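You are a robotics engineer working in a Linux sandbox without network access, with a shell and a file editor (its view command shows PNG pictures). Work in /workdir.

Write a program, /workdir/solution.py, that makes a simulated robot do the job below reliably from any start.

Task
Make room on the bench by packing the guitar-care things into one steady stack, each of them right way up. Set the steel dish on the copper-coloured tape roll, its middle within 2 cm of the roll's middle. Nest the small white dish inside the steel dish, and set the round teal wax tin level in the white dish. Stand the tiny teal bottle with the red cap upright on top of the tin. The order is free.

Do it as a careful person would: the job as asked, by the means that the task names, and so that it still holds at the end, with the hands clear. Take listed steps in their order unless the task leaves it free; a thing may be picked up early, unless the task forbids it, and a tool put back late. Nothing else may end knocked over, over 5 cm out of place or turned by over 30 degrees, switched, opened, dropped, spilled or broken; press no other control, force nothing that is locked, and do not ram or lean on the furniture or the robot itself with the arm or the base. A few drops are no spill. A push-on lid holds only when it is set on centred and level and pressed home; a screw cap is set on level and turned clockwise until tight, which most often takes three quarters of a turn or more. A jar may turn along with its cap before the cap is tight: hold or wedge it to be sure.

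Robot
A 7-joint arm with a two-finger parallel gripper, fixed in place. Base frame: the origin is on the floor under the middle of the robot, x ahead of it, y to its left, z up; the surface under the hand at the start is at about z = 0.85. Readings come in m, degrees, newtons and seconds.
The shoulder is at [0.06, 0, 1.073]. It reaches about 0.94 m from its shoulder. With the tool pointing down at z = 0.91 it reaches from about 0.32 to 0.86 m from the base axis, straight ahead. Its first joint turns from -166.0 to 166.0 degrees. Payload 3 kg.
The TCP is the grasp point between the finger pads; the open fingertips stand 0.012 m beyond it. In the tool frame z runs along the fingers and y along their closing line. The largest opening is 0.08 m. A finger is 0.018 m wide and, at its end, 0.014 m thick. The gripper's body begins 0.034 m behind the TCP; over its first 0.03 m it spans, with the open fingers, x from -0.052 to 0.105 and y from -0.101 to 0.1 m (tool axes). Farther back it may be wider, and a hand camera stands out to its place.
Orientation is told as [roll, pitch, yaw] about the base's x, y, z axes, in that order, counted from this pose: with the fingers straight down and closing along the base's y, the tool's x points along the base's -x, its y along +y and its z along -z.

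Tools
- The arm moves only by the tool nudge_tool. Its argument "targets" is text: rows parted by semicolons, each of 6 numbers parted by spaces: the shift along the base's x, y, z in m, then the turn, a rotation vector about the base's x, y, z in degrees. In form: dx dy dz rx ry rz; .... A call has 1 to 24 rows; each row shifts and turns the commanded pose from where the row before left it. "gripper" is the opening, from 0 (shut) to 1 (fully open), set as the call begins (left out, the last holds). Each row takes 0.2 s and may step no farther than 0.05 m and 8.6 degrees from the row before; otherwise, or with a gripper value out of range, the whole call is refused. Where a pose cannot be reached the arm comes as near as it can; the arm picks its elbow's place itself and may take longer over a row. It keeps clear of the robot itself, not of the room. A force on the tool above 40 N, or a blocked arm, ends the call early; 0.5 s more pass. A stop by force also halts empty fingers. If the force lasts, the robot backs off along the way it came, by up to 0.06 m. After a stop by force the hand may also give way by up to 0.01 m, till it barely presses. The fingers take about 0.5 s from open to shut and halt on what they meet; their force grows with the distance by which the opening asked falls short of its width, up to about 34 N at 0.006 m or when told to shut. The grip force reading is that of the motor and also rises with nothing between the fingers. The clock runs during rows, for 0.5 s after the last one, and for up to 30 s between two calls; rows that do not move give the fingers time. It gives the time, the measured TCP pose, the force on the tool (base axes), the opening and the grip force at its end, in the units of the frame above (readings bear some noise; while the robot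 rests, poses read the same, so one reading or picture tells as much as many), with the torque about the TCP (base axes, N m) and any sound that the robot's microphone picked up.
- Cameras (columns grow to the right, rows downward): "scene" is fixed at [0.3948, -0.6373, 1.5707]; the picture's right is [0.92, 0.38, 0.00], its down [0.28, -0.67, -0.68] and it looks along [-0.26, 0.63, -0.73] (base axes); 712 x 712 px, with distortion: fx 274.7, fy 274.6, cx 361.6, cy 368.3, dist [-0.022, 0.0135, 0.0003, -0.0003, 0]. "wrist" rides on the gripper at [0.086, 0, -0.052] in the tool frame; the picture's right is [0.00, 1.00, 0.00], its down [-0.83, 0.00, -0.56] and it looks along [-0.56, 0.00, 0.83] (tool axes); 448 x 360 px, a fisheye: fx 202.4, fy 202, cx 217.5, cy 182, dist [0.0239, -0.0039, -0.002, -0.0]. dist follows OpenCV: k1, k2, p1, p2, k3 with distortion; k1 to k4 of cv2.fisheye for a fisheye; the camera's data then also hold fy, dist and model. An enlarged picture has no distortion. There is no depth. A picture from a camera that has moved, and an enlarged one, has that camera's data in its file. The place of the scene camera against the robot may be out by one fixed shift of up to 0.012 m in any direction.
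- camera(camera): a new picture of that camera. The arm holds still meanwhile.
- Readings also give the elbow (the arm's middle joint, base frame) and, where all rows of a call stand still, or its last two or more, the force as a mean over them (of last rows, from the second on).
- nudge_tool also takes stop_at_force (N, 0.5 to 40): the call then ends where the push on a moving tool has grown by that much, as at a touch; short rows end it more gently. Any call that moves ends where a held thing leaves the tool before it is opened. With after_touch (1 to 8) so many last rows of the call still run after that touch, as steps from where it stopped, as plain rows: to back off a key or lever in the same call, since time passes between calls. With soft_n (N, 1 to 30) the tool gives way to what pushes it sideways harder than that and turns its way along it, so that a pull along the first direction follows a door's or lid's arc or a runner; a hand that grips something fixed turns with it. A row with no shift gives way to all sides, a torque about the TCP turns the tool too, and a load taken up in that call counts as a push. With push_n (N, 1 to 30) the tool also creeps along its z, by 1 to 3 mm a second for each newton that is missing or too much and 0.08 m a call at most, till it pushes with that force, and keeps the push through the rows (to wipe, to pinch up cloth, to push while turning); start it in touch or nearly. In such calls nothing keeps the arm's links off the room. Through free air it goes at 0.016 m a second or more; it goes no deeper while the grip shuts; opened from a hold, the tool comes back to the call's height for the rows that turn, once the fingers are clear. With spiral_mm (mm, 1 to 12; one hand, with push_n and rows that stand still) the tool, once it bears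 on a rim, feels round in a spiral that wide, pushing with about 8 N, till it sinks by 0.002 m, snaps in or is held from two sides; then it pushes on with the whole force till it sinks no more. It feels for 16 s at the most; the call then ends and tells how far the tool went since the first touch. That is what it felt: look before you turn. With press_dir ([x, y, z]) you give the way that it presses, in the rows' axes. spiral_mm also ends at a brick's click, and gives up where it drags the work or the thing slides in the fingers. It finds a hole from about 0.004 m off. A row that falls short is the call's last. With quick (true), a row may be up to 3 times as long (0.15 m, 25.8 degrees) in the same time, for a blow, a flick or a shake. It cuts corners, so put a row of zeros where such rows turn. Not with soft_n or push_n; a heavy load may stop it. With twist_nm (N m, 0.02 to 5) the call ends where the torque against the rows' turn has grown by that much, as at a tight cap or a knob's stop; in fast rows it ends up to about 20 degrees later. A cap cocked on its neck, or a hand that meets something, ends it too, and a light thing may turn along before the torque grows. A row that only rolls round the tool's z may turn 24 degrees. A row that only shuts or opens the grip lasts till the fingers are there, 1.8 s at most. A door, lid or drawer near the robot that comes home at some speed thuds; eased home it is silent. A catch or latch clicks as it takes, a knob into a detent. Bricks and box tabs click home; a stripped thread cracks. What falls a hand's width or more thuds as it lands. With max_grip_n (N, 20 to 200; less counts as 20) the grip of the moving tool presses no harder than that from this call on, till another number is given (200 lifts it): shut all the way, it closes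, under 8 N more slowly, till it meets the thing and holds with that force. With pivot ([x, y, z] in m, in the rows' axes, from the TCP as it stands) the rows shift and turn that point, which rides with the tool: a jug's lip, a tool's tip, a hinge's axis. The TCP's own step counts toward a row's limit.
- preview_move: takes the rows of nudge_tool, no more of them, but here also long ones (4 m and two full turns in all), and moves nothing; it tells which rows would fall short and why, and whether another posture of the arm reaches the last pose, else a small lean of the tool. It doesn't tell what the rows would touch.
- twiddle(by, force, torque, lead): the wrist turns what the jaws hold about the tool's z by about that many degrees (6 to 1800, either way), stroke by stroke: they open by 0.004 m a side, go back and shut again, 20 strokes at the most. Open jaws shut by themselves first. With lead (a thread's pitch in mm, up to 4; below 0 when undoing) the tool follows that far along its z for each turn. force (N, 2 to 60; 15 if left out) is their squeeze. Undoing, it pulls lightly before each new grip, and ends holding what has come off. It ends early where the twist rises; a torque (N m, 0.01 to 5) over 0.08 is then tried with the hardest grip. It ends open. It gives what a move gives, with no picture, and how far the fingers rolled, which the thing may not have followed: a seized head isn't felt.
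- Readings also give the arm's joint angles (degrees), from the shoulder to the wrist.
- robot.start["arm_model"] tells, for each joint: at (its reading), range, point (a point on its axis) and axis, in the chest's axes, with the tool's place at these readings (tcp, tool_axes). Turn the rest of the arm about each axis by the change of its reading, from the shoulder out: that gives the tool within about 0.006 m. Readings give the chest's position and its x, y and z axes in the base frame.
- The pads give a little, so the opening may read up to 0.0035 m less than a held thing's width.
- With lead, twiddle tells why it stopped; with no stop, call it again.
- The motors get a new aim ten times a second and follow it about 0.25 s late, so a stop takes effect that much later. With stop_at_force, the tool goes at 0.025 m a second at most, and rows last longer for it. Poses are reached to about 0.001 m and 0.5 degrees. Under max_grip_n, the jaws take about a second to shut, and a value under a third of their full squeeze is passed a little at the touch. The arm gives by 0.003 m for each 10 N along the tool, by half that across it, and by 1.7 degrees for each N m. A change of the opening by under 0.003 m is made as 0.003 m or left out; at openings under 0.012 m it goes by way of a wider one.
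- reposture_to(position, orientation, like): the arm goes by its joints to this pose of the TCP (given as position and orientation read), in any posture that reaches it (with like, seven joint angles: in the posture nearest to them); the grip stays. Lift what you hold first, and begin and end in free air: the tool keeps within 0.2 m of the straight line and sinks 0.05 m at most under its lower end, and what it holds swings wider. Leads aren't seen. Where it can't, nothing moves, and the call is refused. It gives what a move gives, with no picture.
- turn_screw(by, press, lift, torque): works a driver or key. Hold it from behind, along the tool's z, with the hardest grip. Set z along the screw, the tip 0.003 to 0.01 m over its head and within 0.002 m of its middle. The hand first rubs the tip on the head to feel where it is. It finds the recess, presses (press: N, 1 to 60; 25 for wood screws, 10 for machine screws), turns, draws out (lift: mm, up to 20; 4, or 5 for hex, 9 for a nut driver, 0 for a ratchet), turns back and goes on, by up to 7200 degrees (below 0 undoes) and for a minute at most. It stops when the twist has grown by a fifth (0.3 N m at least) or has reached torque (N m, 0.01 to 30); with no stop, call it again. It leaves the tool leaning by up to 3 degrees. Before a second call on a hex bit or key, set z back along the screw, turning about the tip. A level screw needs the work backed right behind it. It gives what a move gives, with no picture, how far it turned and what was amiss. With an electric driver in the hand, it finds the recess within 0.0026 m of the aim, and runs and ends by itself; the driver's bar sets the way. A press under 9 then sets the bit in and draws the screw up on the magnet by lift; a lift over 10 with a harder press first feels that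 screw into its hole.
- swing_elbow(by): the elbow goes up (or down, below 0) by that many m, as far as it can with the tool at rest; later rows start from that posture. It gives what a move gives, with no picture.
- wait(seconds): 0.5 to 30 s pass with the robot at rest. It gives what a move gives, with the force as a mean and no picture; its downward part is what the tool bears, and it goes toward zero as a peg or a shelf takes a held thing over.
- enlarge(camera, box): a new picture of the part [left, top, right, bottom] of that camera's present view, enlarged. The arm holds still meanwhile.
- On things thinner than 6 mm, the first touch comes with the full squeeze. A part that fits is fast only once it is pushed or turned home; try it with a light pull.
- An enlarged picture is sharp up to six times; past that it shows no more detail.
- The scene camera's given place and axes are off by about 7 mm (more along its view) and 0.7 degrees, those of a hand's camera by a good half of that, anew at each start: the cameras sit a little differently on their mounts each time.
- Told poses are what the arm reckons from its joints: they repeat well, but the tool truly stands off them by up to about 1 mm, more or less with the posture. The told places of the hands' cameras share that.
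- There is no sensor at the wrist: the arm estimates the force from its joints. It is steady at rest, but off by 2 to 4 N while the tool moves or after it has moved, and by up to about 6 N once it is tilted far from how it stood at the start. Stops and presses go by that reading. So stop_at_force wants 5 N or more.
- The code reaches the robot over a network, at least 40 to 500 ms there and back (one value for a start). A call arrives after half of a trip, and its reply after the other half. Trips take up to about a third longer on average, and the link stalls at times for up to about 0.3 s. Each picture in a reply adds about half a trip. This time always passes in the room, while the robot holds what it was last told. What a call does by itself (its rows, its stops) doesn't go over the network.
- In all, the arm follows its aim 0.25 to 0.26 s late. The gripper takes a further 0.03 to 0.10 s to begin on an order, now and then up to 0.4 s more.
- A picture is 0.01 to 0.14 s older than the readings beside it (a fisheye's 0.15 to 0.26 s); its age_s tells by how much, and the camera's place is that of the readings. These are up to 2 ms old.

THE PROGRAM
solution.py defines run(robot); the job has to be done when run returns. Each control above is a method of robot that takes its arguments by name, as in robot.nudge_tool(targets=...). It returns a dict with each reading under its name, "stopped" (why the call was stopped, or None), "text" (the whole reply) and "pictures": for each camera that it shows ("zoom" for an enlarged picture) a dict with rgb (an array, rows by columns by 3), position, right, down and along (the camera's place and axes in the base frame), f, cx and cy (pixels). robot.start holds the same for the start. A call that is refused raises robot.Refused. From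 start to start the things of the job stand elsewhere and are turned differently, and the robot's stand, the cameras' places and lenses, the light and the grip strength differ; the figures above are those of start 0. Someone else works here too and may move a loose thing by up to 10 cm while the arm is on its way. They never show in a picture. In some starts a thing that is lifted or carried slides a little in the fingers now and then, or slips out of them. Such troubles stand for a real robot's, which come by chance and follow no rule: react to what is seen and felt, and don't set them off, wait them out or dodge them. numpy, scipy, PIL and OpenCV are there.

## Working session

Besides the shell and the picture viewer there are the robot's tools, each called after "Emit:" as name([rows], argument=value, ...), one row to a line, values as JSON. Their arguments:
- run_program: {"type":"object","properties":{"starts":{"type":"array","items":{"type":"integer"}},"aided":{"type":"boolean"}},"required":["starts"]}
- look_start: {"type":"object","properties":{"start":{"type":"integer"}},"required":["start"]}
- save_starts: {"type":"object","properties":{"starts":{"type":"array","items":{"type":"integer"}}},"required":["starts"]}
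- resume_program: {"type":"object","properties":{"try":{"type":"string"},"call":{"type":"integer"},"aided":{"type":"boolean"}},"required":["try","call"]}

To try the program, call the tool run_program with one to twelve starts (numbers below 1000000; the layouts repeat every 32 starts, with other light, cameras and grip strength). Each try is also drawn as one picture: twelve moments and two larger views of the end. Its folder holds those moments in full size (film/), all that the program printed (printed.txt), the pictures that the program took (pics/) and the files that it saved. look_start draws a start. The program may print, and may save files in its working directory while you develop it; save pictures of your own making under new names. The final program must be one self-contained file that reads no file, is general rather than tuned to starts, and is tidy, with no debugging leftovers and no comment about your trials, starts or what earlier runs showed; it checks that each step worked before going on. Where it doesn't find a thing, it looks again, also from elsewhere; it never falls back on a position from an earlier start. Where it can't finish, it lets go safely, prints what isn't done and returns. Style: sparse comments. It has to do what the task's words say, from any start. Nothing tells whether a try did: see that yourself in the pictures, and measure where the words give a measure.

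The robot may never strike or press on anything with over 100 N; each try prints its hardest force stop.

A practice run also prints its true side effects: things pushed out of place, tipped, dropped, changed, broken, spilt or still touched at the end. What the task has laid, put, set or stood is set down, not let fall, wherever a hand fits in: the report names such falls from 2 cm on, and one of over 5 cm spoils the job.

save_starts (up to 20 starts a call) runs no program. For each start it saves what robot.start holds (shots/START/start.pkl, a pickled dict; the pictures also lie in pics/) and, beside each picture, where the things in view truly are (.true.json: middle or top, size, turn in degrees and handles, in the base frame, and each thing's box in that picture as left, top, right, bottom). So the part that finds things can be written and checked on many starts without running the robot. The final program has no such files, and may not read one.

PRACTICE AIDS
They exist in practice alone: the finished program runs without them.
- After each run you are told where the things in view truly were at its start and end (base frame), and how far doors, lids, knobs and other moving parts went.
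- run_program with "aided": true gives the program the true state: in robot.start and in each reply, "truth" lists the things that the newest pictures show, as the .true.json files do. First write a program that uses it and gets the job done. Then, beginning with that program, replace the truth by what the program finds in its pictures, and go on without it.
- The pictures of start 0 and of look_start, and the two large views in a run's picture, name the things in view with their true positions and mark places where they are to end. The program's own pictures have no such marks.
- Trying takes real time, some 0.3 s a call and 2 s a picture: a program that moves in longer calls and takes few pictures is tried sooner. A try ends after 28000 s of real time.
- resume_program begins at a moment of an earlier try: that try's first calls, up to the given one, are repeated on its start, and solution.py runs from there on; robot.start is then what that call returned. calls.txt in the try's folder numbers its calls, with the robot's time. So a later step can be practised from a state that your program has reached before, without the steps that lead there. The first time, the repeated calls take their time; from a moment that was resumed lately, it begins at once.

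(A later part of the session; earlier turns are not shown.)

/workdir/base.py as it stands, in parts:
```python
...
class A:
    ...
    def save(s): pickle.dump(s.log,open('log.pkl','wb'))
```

Emit:
run_program(starts=[122,123,124,125,126,127,128,129,130,131])

```text
start 122: the program ran to its end; ended at 237 s after 156 calls; force stops 0; side effects: none; picture: runs/025_start122/film.png
truly, at the start (base frame, m): steel parts dish middle [0.304, 0.201, 0.865], turned 76.0 degrees; roll of copper tape middle [0.515, 0.005, 0.862], turned -129.0 degrees; small oil dish middle [0.123, 0.298, 0.864], turned -109.0 degrees; wax tin middle [0.193, 0.398, 0.865], turned 173.0 degrees; small oil bottle middle [0.443, 0.644, 0.878], turned -45.0 degrees; electric guitar middle [0.502, 0.49, 0.885], turned -45.0 degrees; grey ruled work mat middle [0.555, 0.414, 0.854], turned -45.0 degrees; truss rod wrench middle [0.419, 0.481, 0.858], turned -45.0 degrees; pickup selector lever middle [0.759, 0.388, 0.988], turned to 0.0 degrees (shut -30.0, open 30.0); shim packet middle [0.573, 0.48, 0.858], turned -25.0 degrees; loaded pickguard middle [0.787, 0.325, 1.034], turned -39.0 degrees; bass knob middle [0.734, 0.414, 0.929], turned to 0.0 degrees (shut 0.0, open 300.0); treble knob middle [0.762, 0.39, 0.941], turned to 0.0 degrees (shut 0.0, open 300.0)
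truly, at the end (base frame, m): steel parts dish middle [0.515, 0.005, 0.88], turned 59.0 degrees; roll of copper tape middle [0.515, 0.005, 0.862], turned -129.0 degrees; small oil dish middle [0.515, 0.004, 0.893], turned -148.0 degrees; wax tin middle [0.515, 0.004, 0.9], turned 103.0 degrees; small oil bottle middle [0.515, 0.004, 0.938], turned -175.0 degrees; white plug adapter middle [0.672, -0.106, 0.875], turned -45.0 degrees
truly, parts that move: pickup selector lever turns from -30 (shut) to 30 (open) degrees: 0 at the start, 0 to 0 on the way, 0 at the end; bass knob turns from 0 (shut) to 300 (open) degrees: 0 at the start, 0 to 0 on the way, 0 at the end; treble knob turns from 0 (shut) to 300 (open) degrees: 0 at the start, 0 to 0 on the way, 0 at the end; low e tuning key turns from 0 (shut) to 360 (open) degrees: 0 at the start, 0 to 0 on the way, 0 at the end; a string tuning key turns from 0 (shut) to 360 (open) degrees: 0 at the start, 0 to 0 on the way, 0 at the end; rotary tool switch slides from 0 (shut) to 8 (open) mm: 0 at the start, 0 to 0 on the way, 0 at the end; fan rotor turns from 0 (shut) to 360 (open) degrees: -0 at the start, -0 to -0 on the way, -0 at the end; fan head turns from -20 (shut) to 20 (open) degrees: 0 at the start, 0 to 0 on the way, 0 at the end
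The stack is complete.

start 123: the program ran to its end; ended at 485 s after 275 calls; force stops 0; side effects: none; picture: runs/025_start123/film.png
truly, at the start (base frame, m): steel parts dish middle [0.325, 0.19, 0.865], turned 179.0 degrees; roll of copper tape middle [0.527, 0.05, 0.862], turned -76.0 degrees; small oil dish middle [0.216, 0.462, 0.864], turned -22.0 degrees; wax tin middle [0.219, 0.269, 0.865], turned 146.0 degrees; small oil bottle middle [0.443, 0.715, 0.878], turned -45.0 degrees; stained rag middle [0.305, 0.653, 0.88], its own corners [[0.229, 0.706, 0.854], [0.326, 0.561, 0.855], [0.384, 0.606, 0.857], [0.299, 0.732, 0.853]], 71% lying open; truss rod wrench middle [0.419, 0.552, 0.858], turned -45.0 degrees; neck rest middle [0.387, 0.673, 0.877], turned -45.0 degrees; grey ruled work mat middle [0.555, 0.484, 0.854], turned -45.0 degrees; cordless rotary tool middle [0.486, 0.71, 0.881], turned 151.0 degrees; black bench mat middle [0.352, 0.754, 0.851], turned -45.0 degrees; long blue microfibre cloth middle [0.519, 0.669, 0.869]; low e tuning key middle [0.198, 0.781, 0.884], turned to 0.0 degrees (shut 0.0, open 360.0); black key case middle [0.549, 0.614, 0.859], turned -37.0 degrees; fan rotor middle [0.351, 0.869, 0.985], turned to -0.0 degrees (shut 0.0, open 360.0); a string tuning key middle [0.175, 0.809, 0.884], turned to 0.0 degrees (shut 0.0, open 360.0)
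truly, at the end (base frame, m): steel parts dish middle [0.527, 0.049, 0.88], turned 161.0 degrees; roll of copper tape middle [0.527, 0.05, 0.862], turned -75.0 degrees; small oil dish middle [0.527, 0.048, 0.893], turned -80.0 degrees; wax tin middle [0.527, 0.048, 0.9], turned 100.0 degrees; small oil bottle middle [0.527, 0.048, 0.938], turned -61.0 degrees; white plug adapter middle [0.672, -0.035, 0.875], turned -45.0 degrees; cross screwdriver middle [0.822, 0.008, 0.865], turned -43.0 degrees
truly, parts that move: low e tuning key turns from 0 (shut) to 360 (open) degrees: 0 at the start, 0 to 0 on the way, 0 at the end; fan rotor turns from 0 (shut) to 360 (open) degrees: -0 at the start, -0 to -0 on the way, -0 at the end; a string tuning key turns from 0 (shut) to 360 (open) degrees: 0 at the start, 0 to 0 on the way, 0 at the end; felt polishing wheel turns from 0 (shut) to 360 (open) degrees: -0 at the start, -0 to -0 on the way, -0 at the end; rotary tool switch slides from 0 (shut) to 8 (open) mm: 0 at the start, 0 to 0 on the way, 0 at the end; fan head turns from -20 (shut) to 20 (open) degrees: 0 at the start, 0 to 0 on the way, 0 at the end; d string tuning key turns from 0 (shut) to 360 (open) degrees: 0 at the start, 0 to 0 on the way, 0 at the end
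Setback: the white dish is no longer where it was
Setback: stopped in row 5: the held thing left the tool; the commanded pose is now the measured one
Setback: stopped in row 8: the held thing left the tool; the commanded pose is now the measured one
Setback: the oil bottle has to be taken another way
Setback: stopped in row 18: the held thing left the tool; the commanded pose is now the measured one
The stack is complete.

start 124: the program ran to its end; ended at 261 s after 148 calls; force stops 0; side effects: none; picture: runs/025_start124/film.png
truly, at the start (base frame, m): steel parts dish middle [0.438, 0.288, 0.865], turned 50.0 degrees; roll of copper tape middle [0.493, 0.112, 0.862], turned -143.0 degrees; small oil dish middle [0.24, 0.44, 0.864], turned 145.0 degrees; wax tin middle [0.208, 0.529, 0.865], turned -74.0 degrees; small oil bottle middle [0.479, 0.68, 0.878], turned -45.0 degrees; grey ruled work mat middle [0.59, 0.449, 0.854], turned -45.0 degrees; electric guitar middle [0.538, 0.525, 0.885], turned -45.0 degrees; truss rod wrench middle [0.454, 0.516, 0.858], turned -45.0 degrees; pickup selector lever middle [0.794, 0.423, 0.988], turned to 0.0 degrees (shut -30.0, open 30.0); shim packet middle [0.609, 0.515, 0.858], turned -25.0 degrees; loaded pickguard middle [0.822, 0.36, 1.034], turned -39.0 degrees; bass knob middle [0.77, 0.449, 0.929], turned to 0.0 degrees (shut 0.0, open 300.0); white wire offcut middle [0.575, 0.585, 0.865]; black key case middle [0.585, 0.579, 0.859], turned -37.0 degrees; stained rag middle [0.34, 0.618, 0.88], its own corners [[0.264, 0.671, 0.854], [0.361, 0.525, 0.855], [0.419, 0.571, 0.857], [0.334, 0.696, 0.853]], 71% lying open; neck rest middle [0.423, 0.638, 0.877], turned -45.0 degrees
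truly, at the end (base frame, m): steel parts dish middle [0.493, 0.111, 0.88], turned 51.0 degrees; roll of copper tape middle [0.493, 0.112, 0.862], turned -143.0 degrees; small oil dish middle [0.493, 0.11, 0.893], turned 84.0 degrees; wax tin middle [0.493, 0.11, 0.9], turned -134.0 degrees; small oil bottle middle [0.494, 0.11, 0.938], turned -166.0 degrees; white plug adapter middle [0.707, -0.071, 0.875], turned -45.0 degrees; electric guitar middle [0.538, 0.525, 0.885], turned -45.0 degrees
truly, parts that move: pickup selector lever turns from -30 (shut) to 30 (open) degrees: 0 at the start, 0 to 0 on the way, 0 at the end; bass knob turns from 0 (shut) to 300 (open) degrees: 0 at the start, 0 to 0 on the way, 0 at the end; rotary tool switch slides from 0 (shut) to 8 (open) mm: 0 at the start, 0 to 0 on the way, 0 at the end; low e tuning key turns from 0 (shut) to 360 (open) degrees: 0 at the start, 0 to 0 on the way, 0 at the end; a string tuning key turns from 0 (shut) to 360 (open) degrees: 0 at the start, 0 to 0 on the way, 0 at the end; d string tuning key turns from 0 (shut) to 360 (open) degrees: 0 at the start, 0 to 0 on the way, 0 at the end; fan rotor turns from 0 (shut) to 360 (open) degrees: -0 at the start, -0 to -0 on the way, -0 at the end; fan head turns from -20 (shut) to 20 (open) degrees: 0 at the start, 0 to 0 on the way, 0 at the end
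The stack is complete.

start 125: the program ran to its end; ended at 263 s after 158 calls; force stops 0; side effects: none; picture: runs/025_start125/film.png
truly, at the start (base frame, m): steel parts dish middle [0.394, -0.174, 0.865], turned -112.0 degrees; roll of copper tape middle [0.275, -0.368, 0.862], turned -166.0 degrees; small oil dish middle [0.318, 0.168, 0.864], turned -8.0 degrees; wax tin middle [0.407, 0.181, 0.865], turned 102.0 degrees; small oil bottle middle [0.719, 0.142, 0.878], turned -90.0 degrees; stained rag middle [0.578, 0.196, 0.88], its own corners [[0.561, 0.287, 0.854], [0.527, 0.116, 0.855], [0.6, 0.107, 0.857], [0.628, 0.256, 0.853]], 71% lying open; low e tuning key middle [0.592, 0.362, 0.884], turned to 0.0 degrees (shut 0.0, open 360.0); a string tuning key middle [0.596, 0.398, 0.884], turned to 0.0 degrees (shut 0.0, open 360.0); d string tuning key middle [0.599, 0.434, 0.884], turned to 0.0 degrees (shut 0.0, open 360.0); neck rest middle [0.65, 0.152, 0.877], turned -90.0 degrees; yellow duster middle [0.342, 0.468, 0.851], its own corners [[0.208, 0.605, 0.851], [0.204, 0.345, 0.851], [0.467, 0.337, 0.851], [0.471, 0.598, 0.851]], 100% lying open; fan rotor middle [0.763, 0.316, 0.985], turned to -0.0 degrees (shut 0.0, open 360.0); fan head middle [0.764, 0.317, 0.985], turned to 0.0 degrees (shut -20.0, open 20.0); black bench mat middle [0.683, 0.234, 0.851], turned -90.0 degrees; truss rod wrench middle [0.586, 0.044, 0.858], turned -90.0 degrees; g string tuning key middle [0.701, 0.434, 0.884], turned to -0.0 degrees (shut 0.0, open 360.0)
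truly, at the end (base frame, m): steel parts dish middle [0.275, -0.368, 0.88], turned -162.0 degrees; roll of copper tape middle [0.275, -0.368, 0.862], turned -166.0 degrees; small oil dish middle [0.275, -0.368, 0.893], turned -41.0 degrees; wax tin middle [0.275, -0.368, 0.9], turned -1.0 degrees; small oil bottle middle [0.274, -0.368, 0.938], turned 145.0 degrees; white plug adapter middle [0.35, -0.55, 0.875], turned -90.0 degrees; low e string end middle [0.589, -0.376, 0.905]; a string end middle [0.591, -0.377, 0.905]; d string end middle [0.592, -0.378, 0.906]; g string end middle [0.597, -0.385, 0.907]; b string end middle [0.599, -0.387, 0.907]
truly, parts that move: low e tuning key turns from 0 (shut) to 360 (open) degrees: 0 at the start, 0 to 0 on the way, 0 at the end; a string tuning key turns from 0 (shut) to 360 (open) degrees: 0 at the start, 0 to 0 on the way, 0 at the end; d string tuning key turns from 0 (shut) to 360 (open) degrees: 0 at the start, 0 to 0 on the way, 0 at the end; fan rotor turns from 0 (shut) to 360 (open) degrees: -0 at the start, -0 to -0 on the way, -0 at the end; fan head turns from -20 (shut) to 20 (open) degrees: 0 at the start, 0 to 0 on the way, 0 at the end; g string tuning key turns from 0 (shut) to 360 (open) degrees: -0 at the start, -0 to -0 on the way, -0 at the end; felt polishing wheel turns from 0 (shut) to 360 (open) degrees: -0 at the start, -0 to -0 on the way, -0 at the end; rotary tool switch slides from 0 (shut) to 8 (open) mm: 0 at the start, 0 to 0 on the way, 0 at the end
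The stack is complete.

start 126: the program ran to its end; ended at 256 s after 176 calls; force stops 0; side effects: none; picture: runs/025_start126/film.png
truly, at the start (base frame, m): steel parts dish middle [0.458, 0.113, 0.865], turned 45.0 degrees; roll of copper tape middle [0.545, -0.081, 0.862], turned -178.0 degrees; small oil dish middle [0.385, 0.249, 0.864], turned -128.0 degrees; wax tin middle [0.309, 0.285, 0.865], turned 56.0 degrees; small oil bottle middle [0.443, 0.644, 0.878], turned -45.0 degrees; stained rag middle [0.305, 0.582, 0.88], its own corners [[0.228, 0.635, 0.854], [0.326, 0.49, 0.855], [0.384, 0.535, 0.857], [0.298, 0.661, 0.853]], 71% lying open; low e tuning key middle [0.198, 0.71, 0.884], turned to 0.0 degrees (shut 0.0, open 360.0); neck rest middle [0.387, 0.603, 0.877], turned -45.0 degrees; truss rod wrench middle [0.419, 0.481, 0.858], turned -45.0 degrees; a string tuning key middle [0.175, 0.738, 0.884], turned to 0.0 degrees (shut 0.0, open 360.0)
truly, at the end (base frame, m): steel parts dish middle [0.546, -0.081, 0.88], turned -28.0 degrees; roll of copper tape middle [0.545, -0.081, 0.862], turned -178.0 degrees; small oil dish middle [0.546, -0.081, 0.893], turned -148.0 degrees; wax tin middle [0.546, -0.081, 0.9], turned -2.0 degrees; small oil bottle middle [0.547, -0.081, 0.938], turned -165.0 degrees; white plug adapter middle [0.672, -0.106, 0.875], turned -45.0 degrees; low e string end middle [0.717, 0.186, 0.905]; a string end middle [0.72, 0.187, 0.905]; d string end middle [0.721, 0.188, 0.906]; g string end middle [0.729, 0.186, 0.907]; b string end middle [0.732, 0.186, 0.907]; cross screwdriver middle [0.822, -0.062, 0.865], turned -43.0 degrees
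truly, parts that move: low e tuning key turns from 0 (shut) to 360 (open) degrees: 0 at the start, 0 to 0 on the way, 0 at the end; a string tuning key turns from 0 (shut) to 360 (open) degrees: 0 at the start, 0 to 0 on the way, 0 at the end; pickup selector lever turns from -30 (shut) to 30 (open) degrees: 0 at the start, 0 to 0 on the way, 0 at the end; rotary tool switch slides from 0 (shut) to 8 (open) mm: 0 at the start, 0 to 0 on the way, 0 at the end; fan rotor turns from 0 (shut) to 360 (open) degrees: -0 at the start, -0 to -0 on the way, -0 at the end; fan head turns from -20 (shut) to 20 (open) degrees: 0 at the start, 0 to 0 on the way, 0 at the end; d string tuning key turns from 0 (shut) to 360 (open) degrees: 0 at the start, 0 to 0 on the way, 0 at the end
Setback: stopped in row 4: the held thing left the tool; the commanded pose is now the measured one
The stack is complete.

start 127: the program ran to its end; ended at 229 s after 151 calls; force stops 0; side effects: none; picture: runs/025_start127/film.png
truly, at the start (base frame, m): steel parts dish middle [0.335, 0.276, 0.865], turned -63.0 degrees; roll of copper tape middle [0.479, 0.088, 0.862], turned -70.0 degrees; small oil dish middle [0.28, 0.412, 0.864], turned 161.0 degrees; wax tin middle [0.051, 0.513, 0.865], turned -8.0 degrees; small oil bottle middle [0.443, 0.715, 0.878], turned -45.0 degrees; yellow duster middle [-0.054, 0.679, 0.851], its own corners [[-0.246, 0.681, 0.851], [-0.064, 0.494, 0.851], [0.127, 0.675, 0.851], [-0.055, 0.862, 0.851]], 100% lying open; low e tuning key middle [0.198, 0.781, 0.884], turned to 0.0 degrees (shut 0.0, open 360.0); a string tuning key middle [0.175, 0.809, 0.884], turned to 0.0 degrees (shut 0.0, open 360.0); stained rag middle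 [0.305, 0.653, 0.88], its own corners [[0.229, 0.706, 0.854], [0.326, 0.561, 0.855], [0.384, 0.606, 0.857], [0.299, 0.732, 0.853]], 71% lying open; d string tuning key middle [0.152, 0.837, 0.884], turned to 0.0 degrees (shut 0.0, open 360.0); guitar lead plug, guitar end middle [0.054, 0.896, 0.859], turned -45.0 degrees; neck rest middle [0.387, 0.673, 0.877], turned -45.0 degrees; black bench mat middle [0.352, 0.754, 0.851], turned -45.0 degrees
truly, at the end (base frame, m): steel parts dish middle [0.48, 0.087, 0.88], turned -102.0 degrees; roll of copper tape middle [0.479, 0.088, 0.862], turned -70.0 degrees; small oil dish middle [0.48, 0.087, 0.893], turned 111.0 degrees; wax tin middle [0.48, 0.087, 0.9], turned -87.0 degrees; small oil bottle middle [0.48, 0.087, 0.938], turned -166.0 degrees; white plug adapter middle [0.672, -0.035, 0.875], turned -45.0 degrees
truly, parts that move: low e tuning key turns from 0 (shut) to 360 (open) degrees: 0 at the start, 0 to 0 on the way, 0 at the end; a string tuning key turns from 0 (shut) to 360 (open) degrees: 0 at the start, 0 to 0 on the way, 0 at the end; d string tuning key turns from 0 (shut) to 360 (open) degrees: 0 at the start, 0 to 0 on the way, 0 at the end; felt polishing wheel turns from 0 (shut) to 360 (open) degrees: -0 at the start, -0 to -0 on the way, -0 at the end; g string tuning key turns from 0 (shut) to 360 (open) degrees: -0 at the start, -0 to -0 on the way, -0 at the end; rotary tool switch slides from 0 (shut) to 8 (open) mm: 0 at the start, 0 to 0 on the way, 0 at the end; fan rotor turns from 0 (shut) to 360 (open) degrees: -0 at the start, -0 to -0 on the way, -0 at the end; fan head turns from -20 (shut) to 20 (open) degrees: 0 at the start, 0 to 0 on the way, 0 at the end
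The stack is complete.

start 128: the program ran to its end; ended at 217 s after 149 calls; force stops 0; side effects: none; picture: runs/025_start128/film.png
truly, at the start (base frame, m): steel parts dish middle [0.324, 0.33, 0.865], turned -64.0 degrees; roll of copper tape middle [0.503, 0.219, 0.862], turned -23.0 degrees; small oil dish middle [0.158, 0.372, 0.864], turned -134.0 degrees; wax tin middle [0.254, 0.482, 0.865], turned 23.0 degrees; small oil bottle middle [0.514, 0.644, 0.878], turned -45.0 degrees; yellow duster middle [0.016, 0.608, 0.851], its own corners [[-0.175, 0.61, 0.851], [0.006, 0.423, 0.851], [0.197, 0.604, 0.851], [0.016, 0.791, 0.851]], 100% lying open; low e tuning key middle [0.268, 0.71, 0.884], turned to 0.0 degrees (shut 0.0, open 360.0); a string tuning key middle [0.245, 0.738, 0.884], turned to 0.0 degrees (shut 0.0, open 360.0); stained rag middle [0.376, 0.582, 0.88], its own corners [[0.299, 0.636, 0.854], [0.396, 0.49, 0.855], [0.454, 0.535, 0.857], [0.369, 0.661, 0.853]], 71% lying open
truly, at the end (base frame, m): steel parts dish middle [0.504, 0.22, 0.88], turned -74.0 degrees; roll of copper tape middle [0.503, 0.219, 0.862], turned -23.0 degrees; small oil dish middle [0.504, 0.22, 0.893], turned -174.0 degrees; wax tin middle [0.504, 0.22, 0.9], turned -17.0 degrees; small oil bottle middle [0.504, 0.219, 0.938], turned -153.0 degrees; electric guitar middle [0.573, 0.49, 0.885], turned -45.0 degrees; grey ruled work mat middle [0.626, 0.414, 0.854], turned -45.0 degrees; truss rod wrench middle [0.489, 0.481, 0.858], turned -45.0 degrees; pickup selector lever middle [0.829, 0.388, 0.988], turned to 0.0 degrees (shut -30.0, open 30.0); shim packet middle [0.644, 0.48, 0.858], turned -25.0 degrees
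truly, parts that move: low e tuning key turns from 0 (shut) to 360 (open) degrees: 0 at the start, 0 to 0 on the way, 0 at the end; a string tuning key turns from 0 (shut) to 360 (open) degrees: 0 at the start, 0 to 0 on the way, 0 at the end; pickup selector lever turns from -30 (shut) to 30 (open) degrees: 0 at the start, 0 to 0 on the way, 0 at the end; bass knob turns from 0 (shut) to 300 (open) degrees: 0 at the start, 0 to 0 on the way, 0 at the end; treble knob turns from 0 (shut) to 300 (open) degrees: 0 at the start, 0 to 0 on the way, 0 at the end; level knob turns from 0 (shut) to 300 (open) degrees: 0 at the start, 0 to 0 on the way, 0 at the end; felt polishing wheel turns from 0 (shut) to 360 (open) degrees: -0 at the start, -0 to -0 on the way, -0 at the end; d string tuning key turns from 0 (shut) to 360 (open) degrees: 0 at the start, 0 to 0 on the way, 0 at the end
The stack is complete.

start 129: the program ran to its end; ended at 249 s after 173 calls; force stops 0; side effects: none; picture: runs/025_start129/film.png
truly, at the start (base frame, m): steel parts dish middle [0.383, -0.105, 0.865], turned -176.0 degrees; roll of copper tape middle [0.415, -0.445, 0.862], turned -179.0 degrees; small oil dish middle [0.52, 0.032, 0.864], turned -62.0 degrees; wax tin middle [0.543, -0.152, 0.865], turned -79.0 degrees; small oil bottle middle [0.819, 0.142, 0.878], turned -90.0 degrees; electric guitar middle [0.752, -0.009, 0.885], turned -90.0 degrees; truss rod wrench middle [0.686, 0.044, 0.858], turned -90.0 degrees; grey ruled work mat middle [0.735, -0.1, 0.854], turned -90.0 degrees
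truly, at the end (base frame, m): steel parts dish middle [0.416, -0.446, 0.88], turned 151.0 degrees; roll of copper tape middle [0.415, -0.445, 0.862], turned -179.0 degrees; small oil dish middle [0.416, -0.446, 0.893], turned -110.0 degrees; wax tin middle [0.416, -0.446, 0.9], turned -110.0 degrees; small oil bottle middle [0.417, -0.447, 0.938], turned 152.0 degrees; white plug adapter middle [0.45, -0.55, 0.875], turned -90.0 degrees; cross screwdriver middle [0.587, -0.625, 0.865], turned -88.0 degrees
truly, parts that move: low e tuning key turns from 0 (shut) to 360 (open) degrees: 0 at the start, 0 to 0 on the way, 0 at the end; felt polishing wheel turns from 0 (shut) to 360 (open) degrees: -0 at the start, -0 to -0 on the way, -0 at the end; a string tuning key turns from 0 (shut) to 360 (open) degrees: 0 at the start, 0 to 0 on the way, 0 at the end; fan rotor turns from 0 (shut) to 360 (open) degrees: -0 at the start, -0 to -0 on the way, -0 at the end; fan head turns from -20 (shut) to 20 (open) degrees: 0 at the start, 0 to 0 on the way, 0 at the end; rotary tool switch slides from 0 (shut) to 8 (open) mm: 0 at the start, 0 to 0 on the way, 0 at the end; d string tuning key turns from 0 (shut) to 360 (open) degrees: 0 at the start, 0 to 0 on the way, 0 at the end
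Setback: the white dish is no longer where it was
The stack is complete.

start 130: the program ran to its end; ended at 273 s after 147 calls; force stops 0; side effects: none; picture: runs/025_start130/film.png
truly, at the start (base frame, m): steel parts dish middle [0.617, 0.104, 0.865], turned 138.0 degrees; roll of copper tape middle [0.792, -0.049, 0.862], turned 157.0 degrees; small oil dish middle [0.476, 0.217, 0.864], turned 64.0 degrees; wax tin middle [0.438, 0.104, 0.865], turned 140.0 degrees; small oil bottle middle [0.655, 0.574, 0.878], turned -45.0 degrees
truly, at the end (base frame, m): steel parts dish middle [0.793, -0.05, 0.88], turned 138.0 degrees; roll of copper tape middle [0.792, -0.049, 0.862], turned 157.0 degrees; small oil dish middle [0.792, -0.05, 0.893], turned 34.0 degrees; wax tin middle [0.792, -0.05, 0.9], turned 100.0 degrees; small oil bottle middle [0.792, -0.051, 0.938], turned -176.0 degrees; white plug adapter middle [0.884, -0.176, 0.875], turned -45.0 degrees
truly, parts that move: low e tuning key turns from 0 (shut) to 360 (open) degrees: 0 at the start, 0 to 0 on the way, 0 at the end; a string tuning key turns from 0 (shut) to 360 (open) degrees: 0 at the start, 0 to 0 on the way, 0 at the end; fan rotor turns from 0 (shut) to 360 (open) degrees: -0 at the start, -0 to -0 on the way, -0 at the end; fan head turns from -20 (shut) to 20 (open) degrees: 0 at the start, 0 to 0 on the way, 0 at the end; d string tuning key turns from 0 (shut) to 360 (open) degrees: 0 at the start, 0 to 0 on the way, 0 at the end; rotary tool switch slides from 0 (shut) to 8 (open) mm: 0 at the start, 0 to 0 on the way, 0 at the end; pickup selector lever turns from -30 (shut) to 30 (open) degrees: 0 at the start, 0 to 0 on the way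, 0 at the end
The stack is complete.

start 131: the program ran to its end; ended at 226 s after 147 calls; force stops 0; side effects: none; picture: runs/025_start131/film.png
truly, at the start (base frame, m): steel parts dish middle [0.344, 0.149, 0.865], turned 142.0 degrees; roll of copper tape middle [0.527, -0.008, 0.862], turned -37.0 degrees; small oil dish middle [0.286, 0.39, 0.864], turned -5.0 degrees; wax tin middle [0.19, 0.502, 0.865], turned -16.0 degrees; small oil bottle middle [0.479, 0.609, 0.878], turned -45.0 degrees; low e tuning key middle [0.233, 0.675, 0.884], turned to 0.0 degrees (shut 0.0, open 360.0); a string tuning key middle [0.21, 0.703, 0.884], turned to 0.0 degrees (shut 0.0, open 360.0); stained rag middle [0.34, 0.547, 0.88], its own corners [[0.264, 0.6, 0.854], [0.361, 0.455, 0.855], [0.419, 0.5, 0.857], [0.334, 0.625, 0.853]], 71% lying open; d string tuning key middle [0.188, 0.731, 0.884], turned to 0.0 degrees (shut 0.0, open 360.0); yellow duster middle [-0.019, 0.573, 0.851], its own corners [[-0.21, 0.575, 0.851], [-0.029, 0.388, 0.851], [0.162, 0.569, 0.851], [-0.019, 0.755, 0.851]], 100% lying open; fan rotor middle [0.387, 0.763, 0.985], turned to -0.0 degrees (shut 0.0, open 360.0); fan head middle [0.387, 0.764, 0.985], turned to 0.0 degrees (shut -20.0, open 20.0); neck rest middle [0.423, 0.567, 0.877], turned -45.0 degrees; guitar lead plug, guitar end middle [0.089, 0.789, 0.859], turned -45.0 degrees; g string tuning key middle [0.259, 0.802, 0.884], turned to -0.0 degrees (shut 0.0, open 360.0); black bench mat middle [0.388, 0.648, 0.851], turned -45.0 degrees
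truly, at the end (base frame, m): steel parts dish middle [0.527, -0.008, 0.88], turned 123.0 degrees; roll of copper tape middle [0.527, -0.008, 0.862], turned -37.0 degrees; small oil dish middle [0.527, -0.008, 0.893], turned -64.0 degrees; wax tin middle [0.527, -0.008, 0.9], turned -97.0 degrees; small oil bottle middle [0.527, -0.008, 0.938], turned -175.0 degrees; white plug adapter middle [0.707, -0.141, 0.875], turned -45.0 degrees
truly, parts that move: low e tuning key turns from 0 (shut) to 360 (open) degrees: 0 at the start, 0 to 0 on the way, 0 at the end; a string tuning key turns from 0 (shut) to 360 (open) degrees: 0 at the start, 0 to 0 on the way, 0 at the end; d string tuning key turns from 0 (shut) to 360 (open) degrees: 0 at the start, 0 to 0 on the way, 0 at the end; fan rotor turns from 0 (shut) to 360 (open) degrees: -0 at the start, -0 to -0 on the way, -0 at the end; fan head turns from -20 (shut) to 20 (open) degrees: 0 at the start, 0 to 0 on the way, 0 at the end; g string tuning key turns from 0 (shut) to 360 (open) degrees: -0 at the start, -0 to -0 on the way, -0 at the end; felt polishing wheel turns from 0 (shut) to 360 (open) degrees: -0 at the start, -0 to -0 on the way, -0 at the end; bass knob turns from 0 (shut) to 300 (open) degrees: 0 at the start, 0 to 0 on the way, 0 at the end
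The stack is complete.
```

View /workdir/runs/024_start116/film.png

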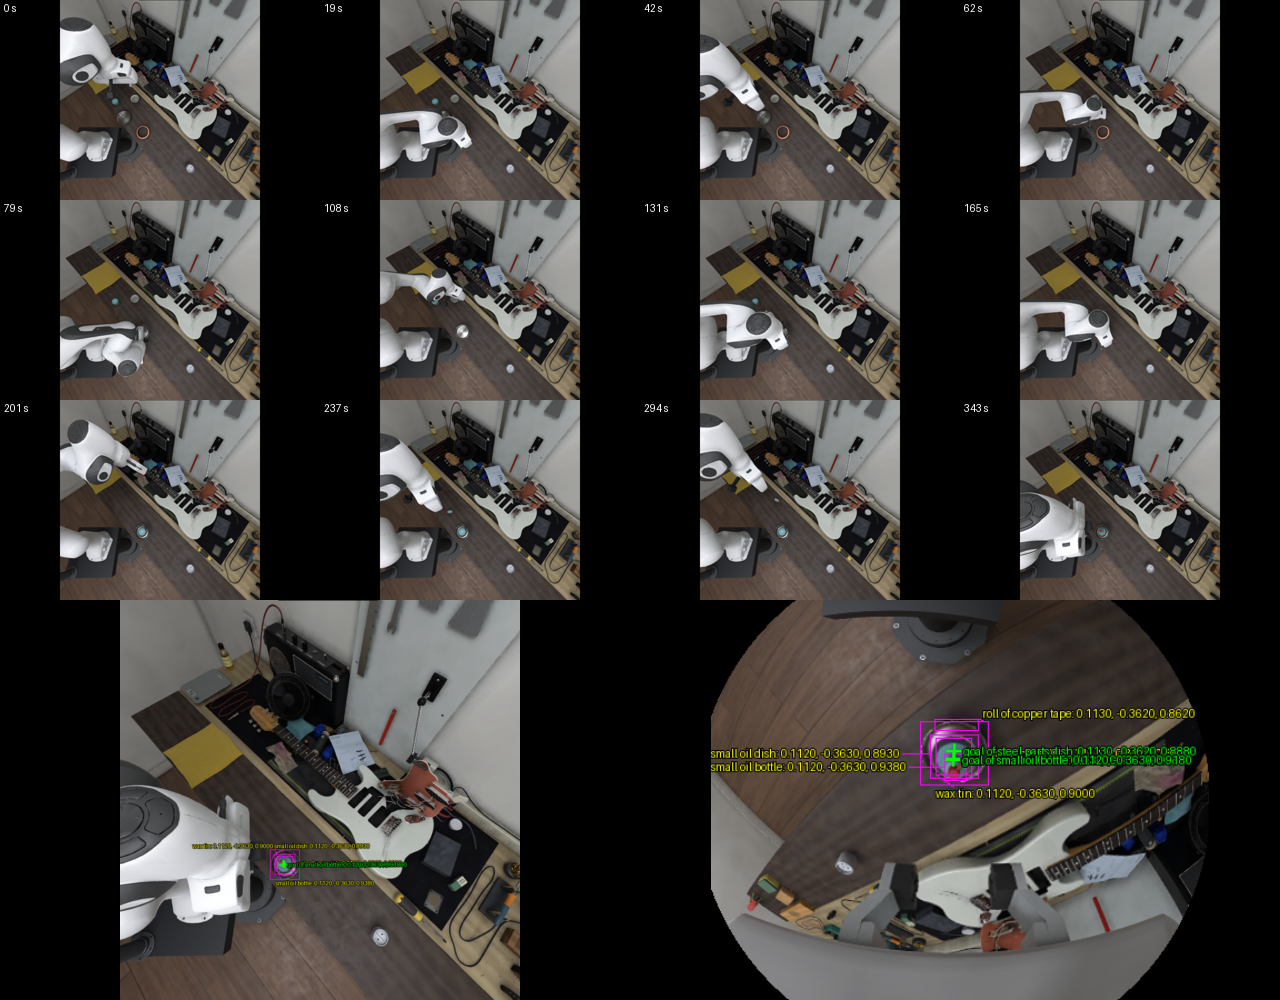

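```bash
cd /workdir && for d in runs/02[345]_start1*; do cmp -s $d/solution.py solution.py && s=same || s=DIFF; echo "$d $s slips=$(grep -c 'held thing left' $d/printed.txt) moved=$(grep -c 'no longer where' $d/printed.txt) other=$(grep -v 'held thing left\|no longer where\|stack is complete' $d/printed.txt | tr '\n' '|')"; done; echo; cat runs/02[345]_start1*/printed.txt | grep -c 'held thing left'; grep -l 'held thing left' runs/02[345]_start1*/printed.txt | wc -l; grep -l 'stack is complete' runs/02[345]_start1*/printed.txt | wc -l; ls runs/025_start123/pics | tail -8; ls runs/025_start123/film; grep -n "open(\|np.load\|imread\|pickle\|truth" solution.py
```

```text
runs/023_start100 same slips=0 moved=0 other=
runs/023_start101 same slips=0 moved=0 other=
runs/023_start102 same slips=1 moved=1 other=
runs/023_start103 same slips=0 moved=0 other=
runs/023_start104 same slips=0 moved=0 other=
runs/023_start105 same slips=1 moved=0 other=
runs/023_start106 same slips=2 moved=1 other=
runs/023_start107 same slips=1 moved=0 other=
runs/023_start108 same slips=2 moved=0 other=
runs/023_start109 same slips=0 moved=1 other=
runs/023_start110 same slips=0 moved=0 other=
runs/023_start111 same slips=0 moved=0 other=
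runs/024_start112 same slips=2 moved=1 other=
runs/024_start113 same slips=0 moved=0 other=
runs/024_start114 same slips=0 moved=0 other=
runs/024_start115 same slips=1 moved=0 other=
runs/024_start116 same slips=2 moved=0 other=Setback: the oil bottle has to be taken another way|
runs/024_start117 same slips=1 moved=0 other=
runs/024_start118 same slips=0 moved=0 other=
runs/024_start119 same slips=0 moved=1 other=
runs/024_start120 same slips=2 moved=0 other=Setback: the oil bottle has to be taken another way|
runs/024_start121 same slips=0 moved=0 other=
runs/025_start122 same slips=0 moved=0 other=
runs/025_start123 same slips=3 moved=1 other=Setback: the oil bottle has to be taken another way|
runs/025_start124 same slips=0 moved=0 other=
runs/025_start125 same slips=0 moved=0 other=
runs/025_start126 same slips=1 moved=0 other=
runs/025_start127 same slips=0 moved=0 other=
runs/025_start128 same slips=0 moved=0 other=
runs/025_start129 same slips=0 moved=1 other=
runs/025_start130 same slips=0 moved=0 other=
runs/025_start131 same slips=0 moved=0 other=

19
12
32
309_zoom.json
309_zoom.png
313_zoom.json
313_zoom.png
318_wrist.json
318_wrist.png
319_zoom.json
319_zoom.png
00_0s.png
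01_26s.png
02_49s.png
03_74s.png
04_98s.png
05_125s.png
06_167s.png
07_207s.png
08_257s.png
09_323s.png
10_408s.png
11_485s.png
```

```bash
cd /workdir && cat > /tmp/ends.py <<'E'
import glob, os
from PIL import Image, ImageDraw
ds = sorted(glob.glob('runs/02[345]_start1*'), key=lambda d: int(d.split('start')[1]))
W = 220
sheet = Image.new('RGB', (8 * W, 4 * W))
for i, d in enumerate(ds):
    z = sorted(glob.glob(d + '/pics/*_zoom.png'))[-1]
    im = Image.open(z).convert('RGB').resize((W, W), Image.LANCZOS)
    ImageDraw.Draw(im).text((3, 3), d.split('start')[1], fill=(255, 255, 0))
    sheet.paste(im, (i % 8 * W, i // 8 * W))
sheet.save('/tmp/ends32.png')
E
python3 /tmp/ends.py; cat runs/024_start112/printed.txt; grep -n -i "left the tool\|stopped" runs/024_start112/calls.txt | head
```

```text
Setback: stopped in row 1: the held thing left the tool; the commanded pose is now the measured one
Setback: the steel dish is no longer where it was
Setback: stopped in row 8: the held thing left the tool; the commanded pose is now the measured one
The stack is complete.
```

View /tmp/ends32.png

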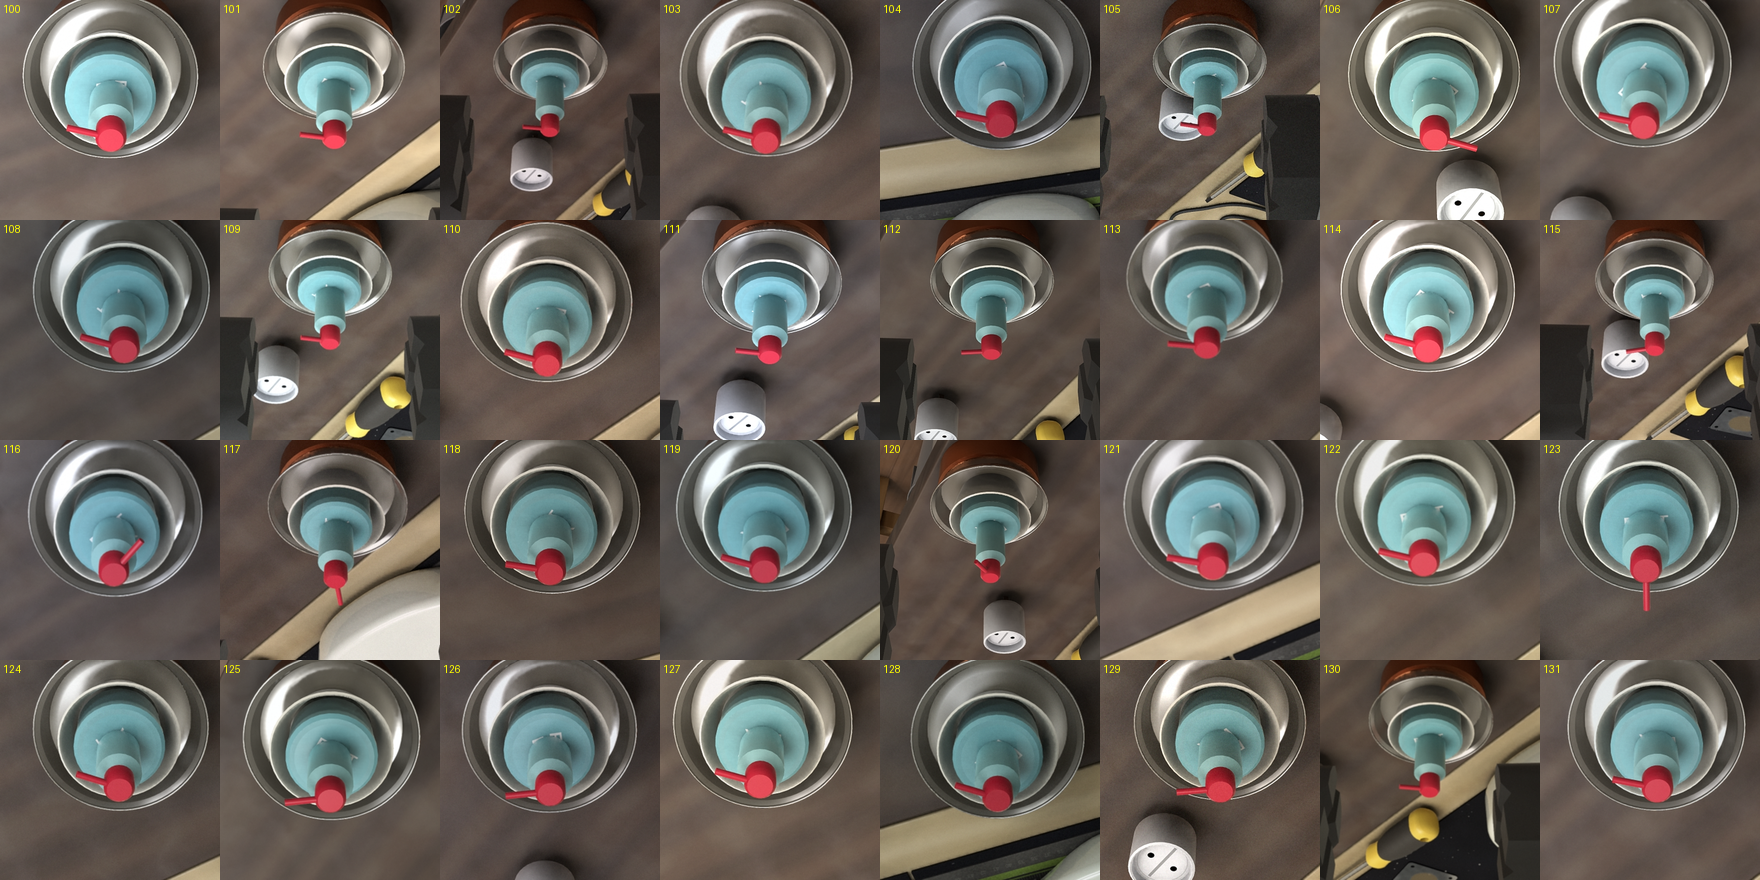

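```bash
cd /workdir && cat > /tmp/ends2.py <<'E'
import glob
from PIL import Image, ImageDraw
W = 440
ss = [102, 105, 109, 112, 115, 117, 120, 130]
sheet = Image.new('RGB', (4 * W, 2 * W))
for i, s in enumerate(ss):
    d = glob.glob(f'runs/02[345]_start{s}')[0]
    z = sorted(glob.glob(d + '/pics/*_zoom.png'))[-1]
    im = Image.open(z).convert('RGB'); w, h = im.size
    im = im.crop((int(.27*w), int(.17*h), int(.75*w), int(.65*h))).resize((W, W), Image.LANCZOS)
    ImageDraw.Draw(im).text((3, 3), str(s), fill=(255, 255, 0))
    sheet.paste(im, (i % 4 * W, i // 4 * W))
sheet.save('/tmp/ends8.png')
E
python3 /tmp/ends2.py; sed -n 1,75p runs/024_start112/calls.txt | cut -c1-150
```

```text
1 5.5 s nudge_tool
2 6.5 s nudge_tool
3 6.9 s camera
4 7.4 s enlarge
5 10.2 s nudge_tool
6 10.6 s enlarge
7 12.2 s nudge_tool
8 12.6 s enlarge
9 16.1 s nudge_tool
10 16.4 s enlarge
11 20.1 s nudge_tool
12 20.5 s enlarge
13 22.1 s nudge_tool
14 22.5 s enlarge
15 26.7 s nudge_tool
16 27.7 s nudge_tool
17 28.1 s enlarge
18 29.3 s nudge_tool
19 29.7 s enlarge
20 30.9 s nudge_tool
21 31.3 s enlarge
22 38.2 s nudge_tool
23 39.1 s nudge_tool
24 39.5 s camera
25 40.0 s enlarge
26 40.8 s enlarge
27 42.0 s nudge_tool
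28 42.4 s enlarge
29 43.8 s nudge_tool
30 44.2 s enlarge
31 48.2 s nudge_tool
32 50.2 s nudge_tool
33 51.4 s nudge_tool
34 51.8 s enlarge
35 55.3 s nudge_tool
36 55.7 s enlarge
37 57.2 s nudge_tool
38 58.9 s nudge_tool
39 60.0 s nudge_tool
40 61.4 s nudge_tool
41 62.1 s nudge_tool
42 63.1 s nudge_tool
43 64.7 s nudge_tool
44 65.9 s nudge_tool
45 67.8 s nudge_tool
46 68.7 s nudge_tool
47 69.1 s camera
48 69.6 s enlarge
49 70.3 s enlarge
50 71.5 s nudge_tool
51 71.9 s enlarge
52 73.1 s nudge_tool
53 73.5 s enlarge
54 87.3 s enlarge
55 89.0 s nudge_tool
56 90.8 s nudge_tool
57 91.9 s nudge_tool
58 92.3 s enlarge
59 95.8 s nudge_tool
60 96.2 s enlarge
61 99.4 s nudge_tool
62 100.6 s nudge_tool
63 102.4 s nudge_tool
64 103.5 s nudge_tool
65 103.8 s camera
66 104.3 s enlarge
67 105.0 s enlarge
68 106.2 s nudge_tool
69 106.5 s enlarge
70 107.9 s nudge_tool
71 108.3 s enlarge
72 120.7 s enlarge
73 122.2 s nudge_tool
74 124.0 s nudge_tool
75 125.2 s nudge_tool
```

View /tmp/ends8.png

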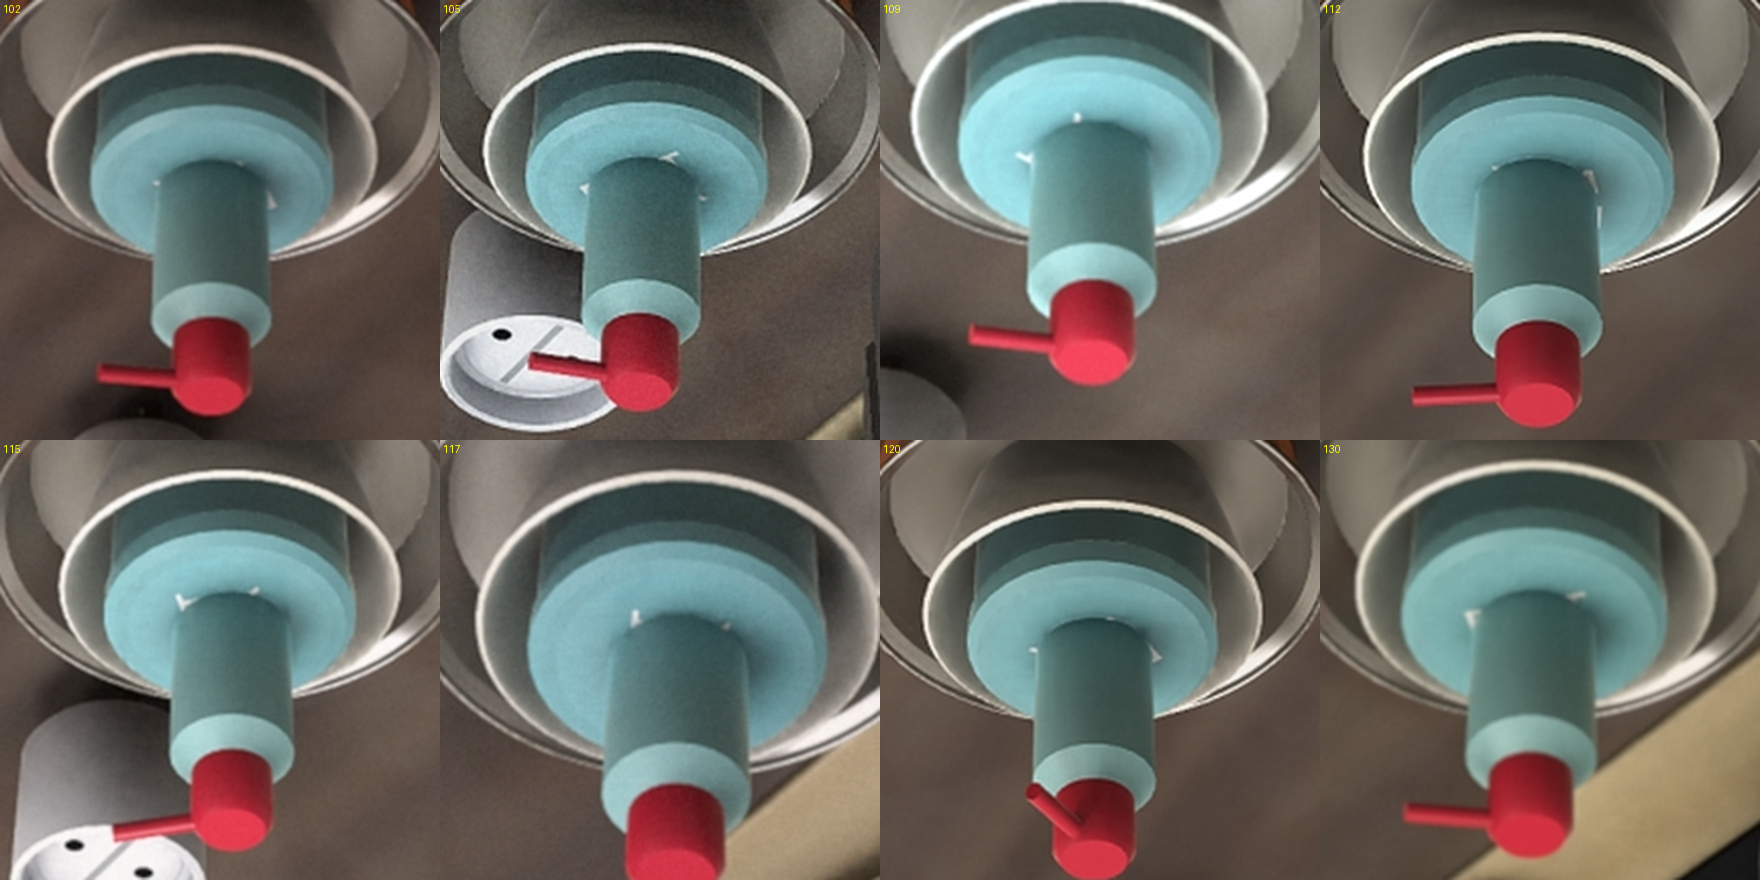

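View /workdir/runs/024_start112/film.png

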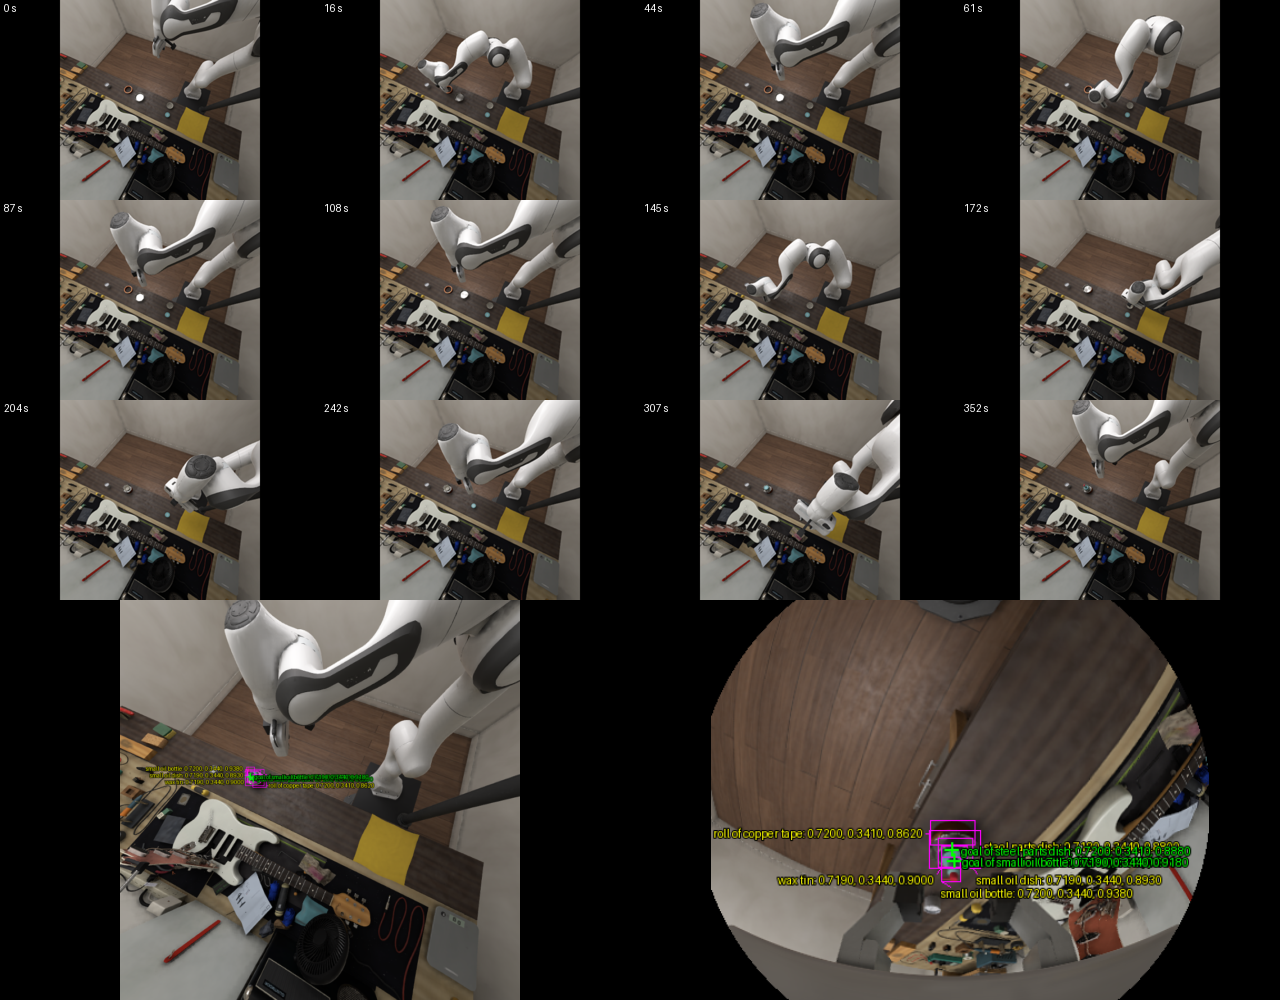

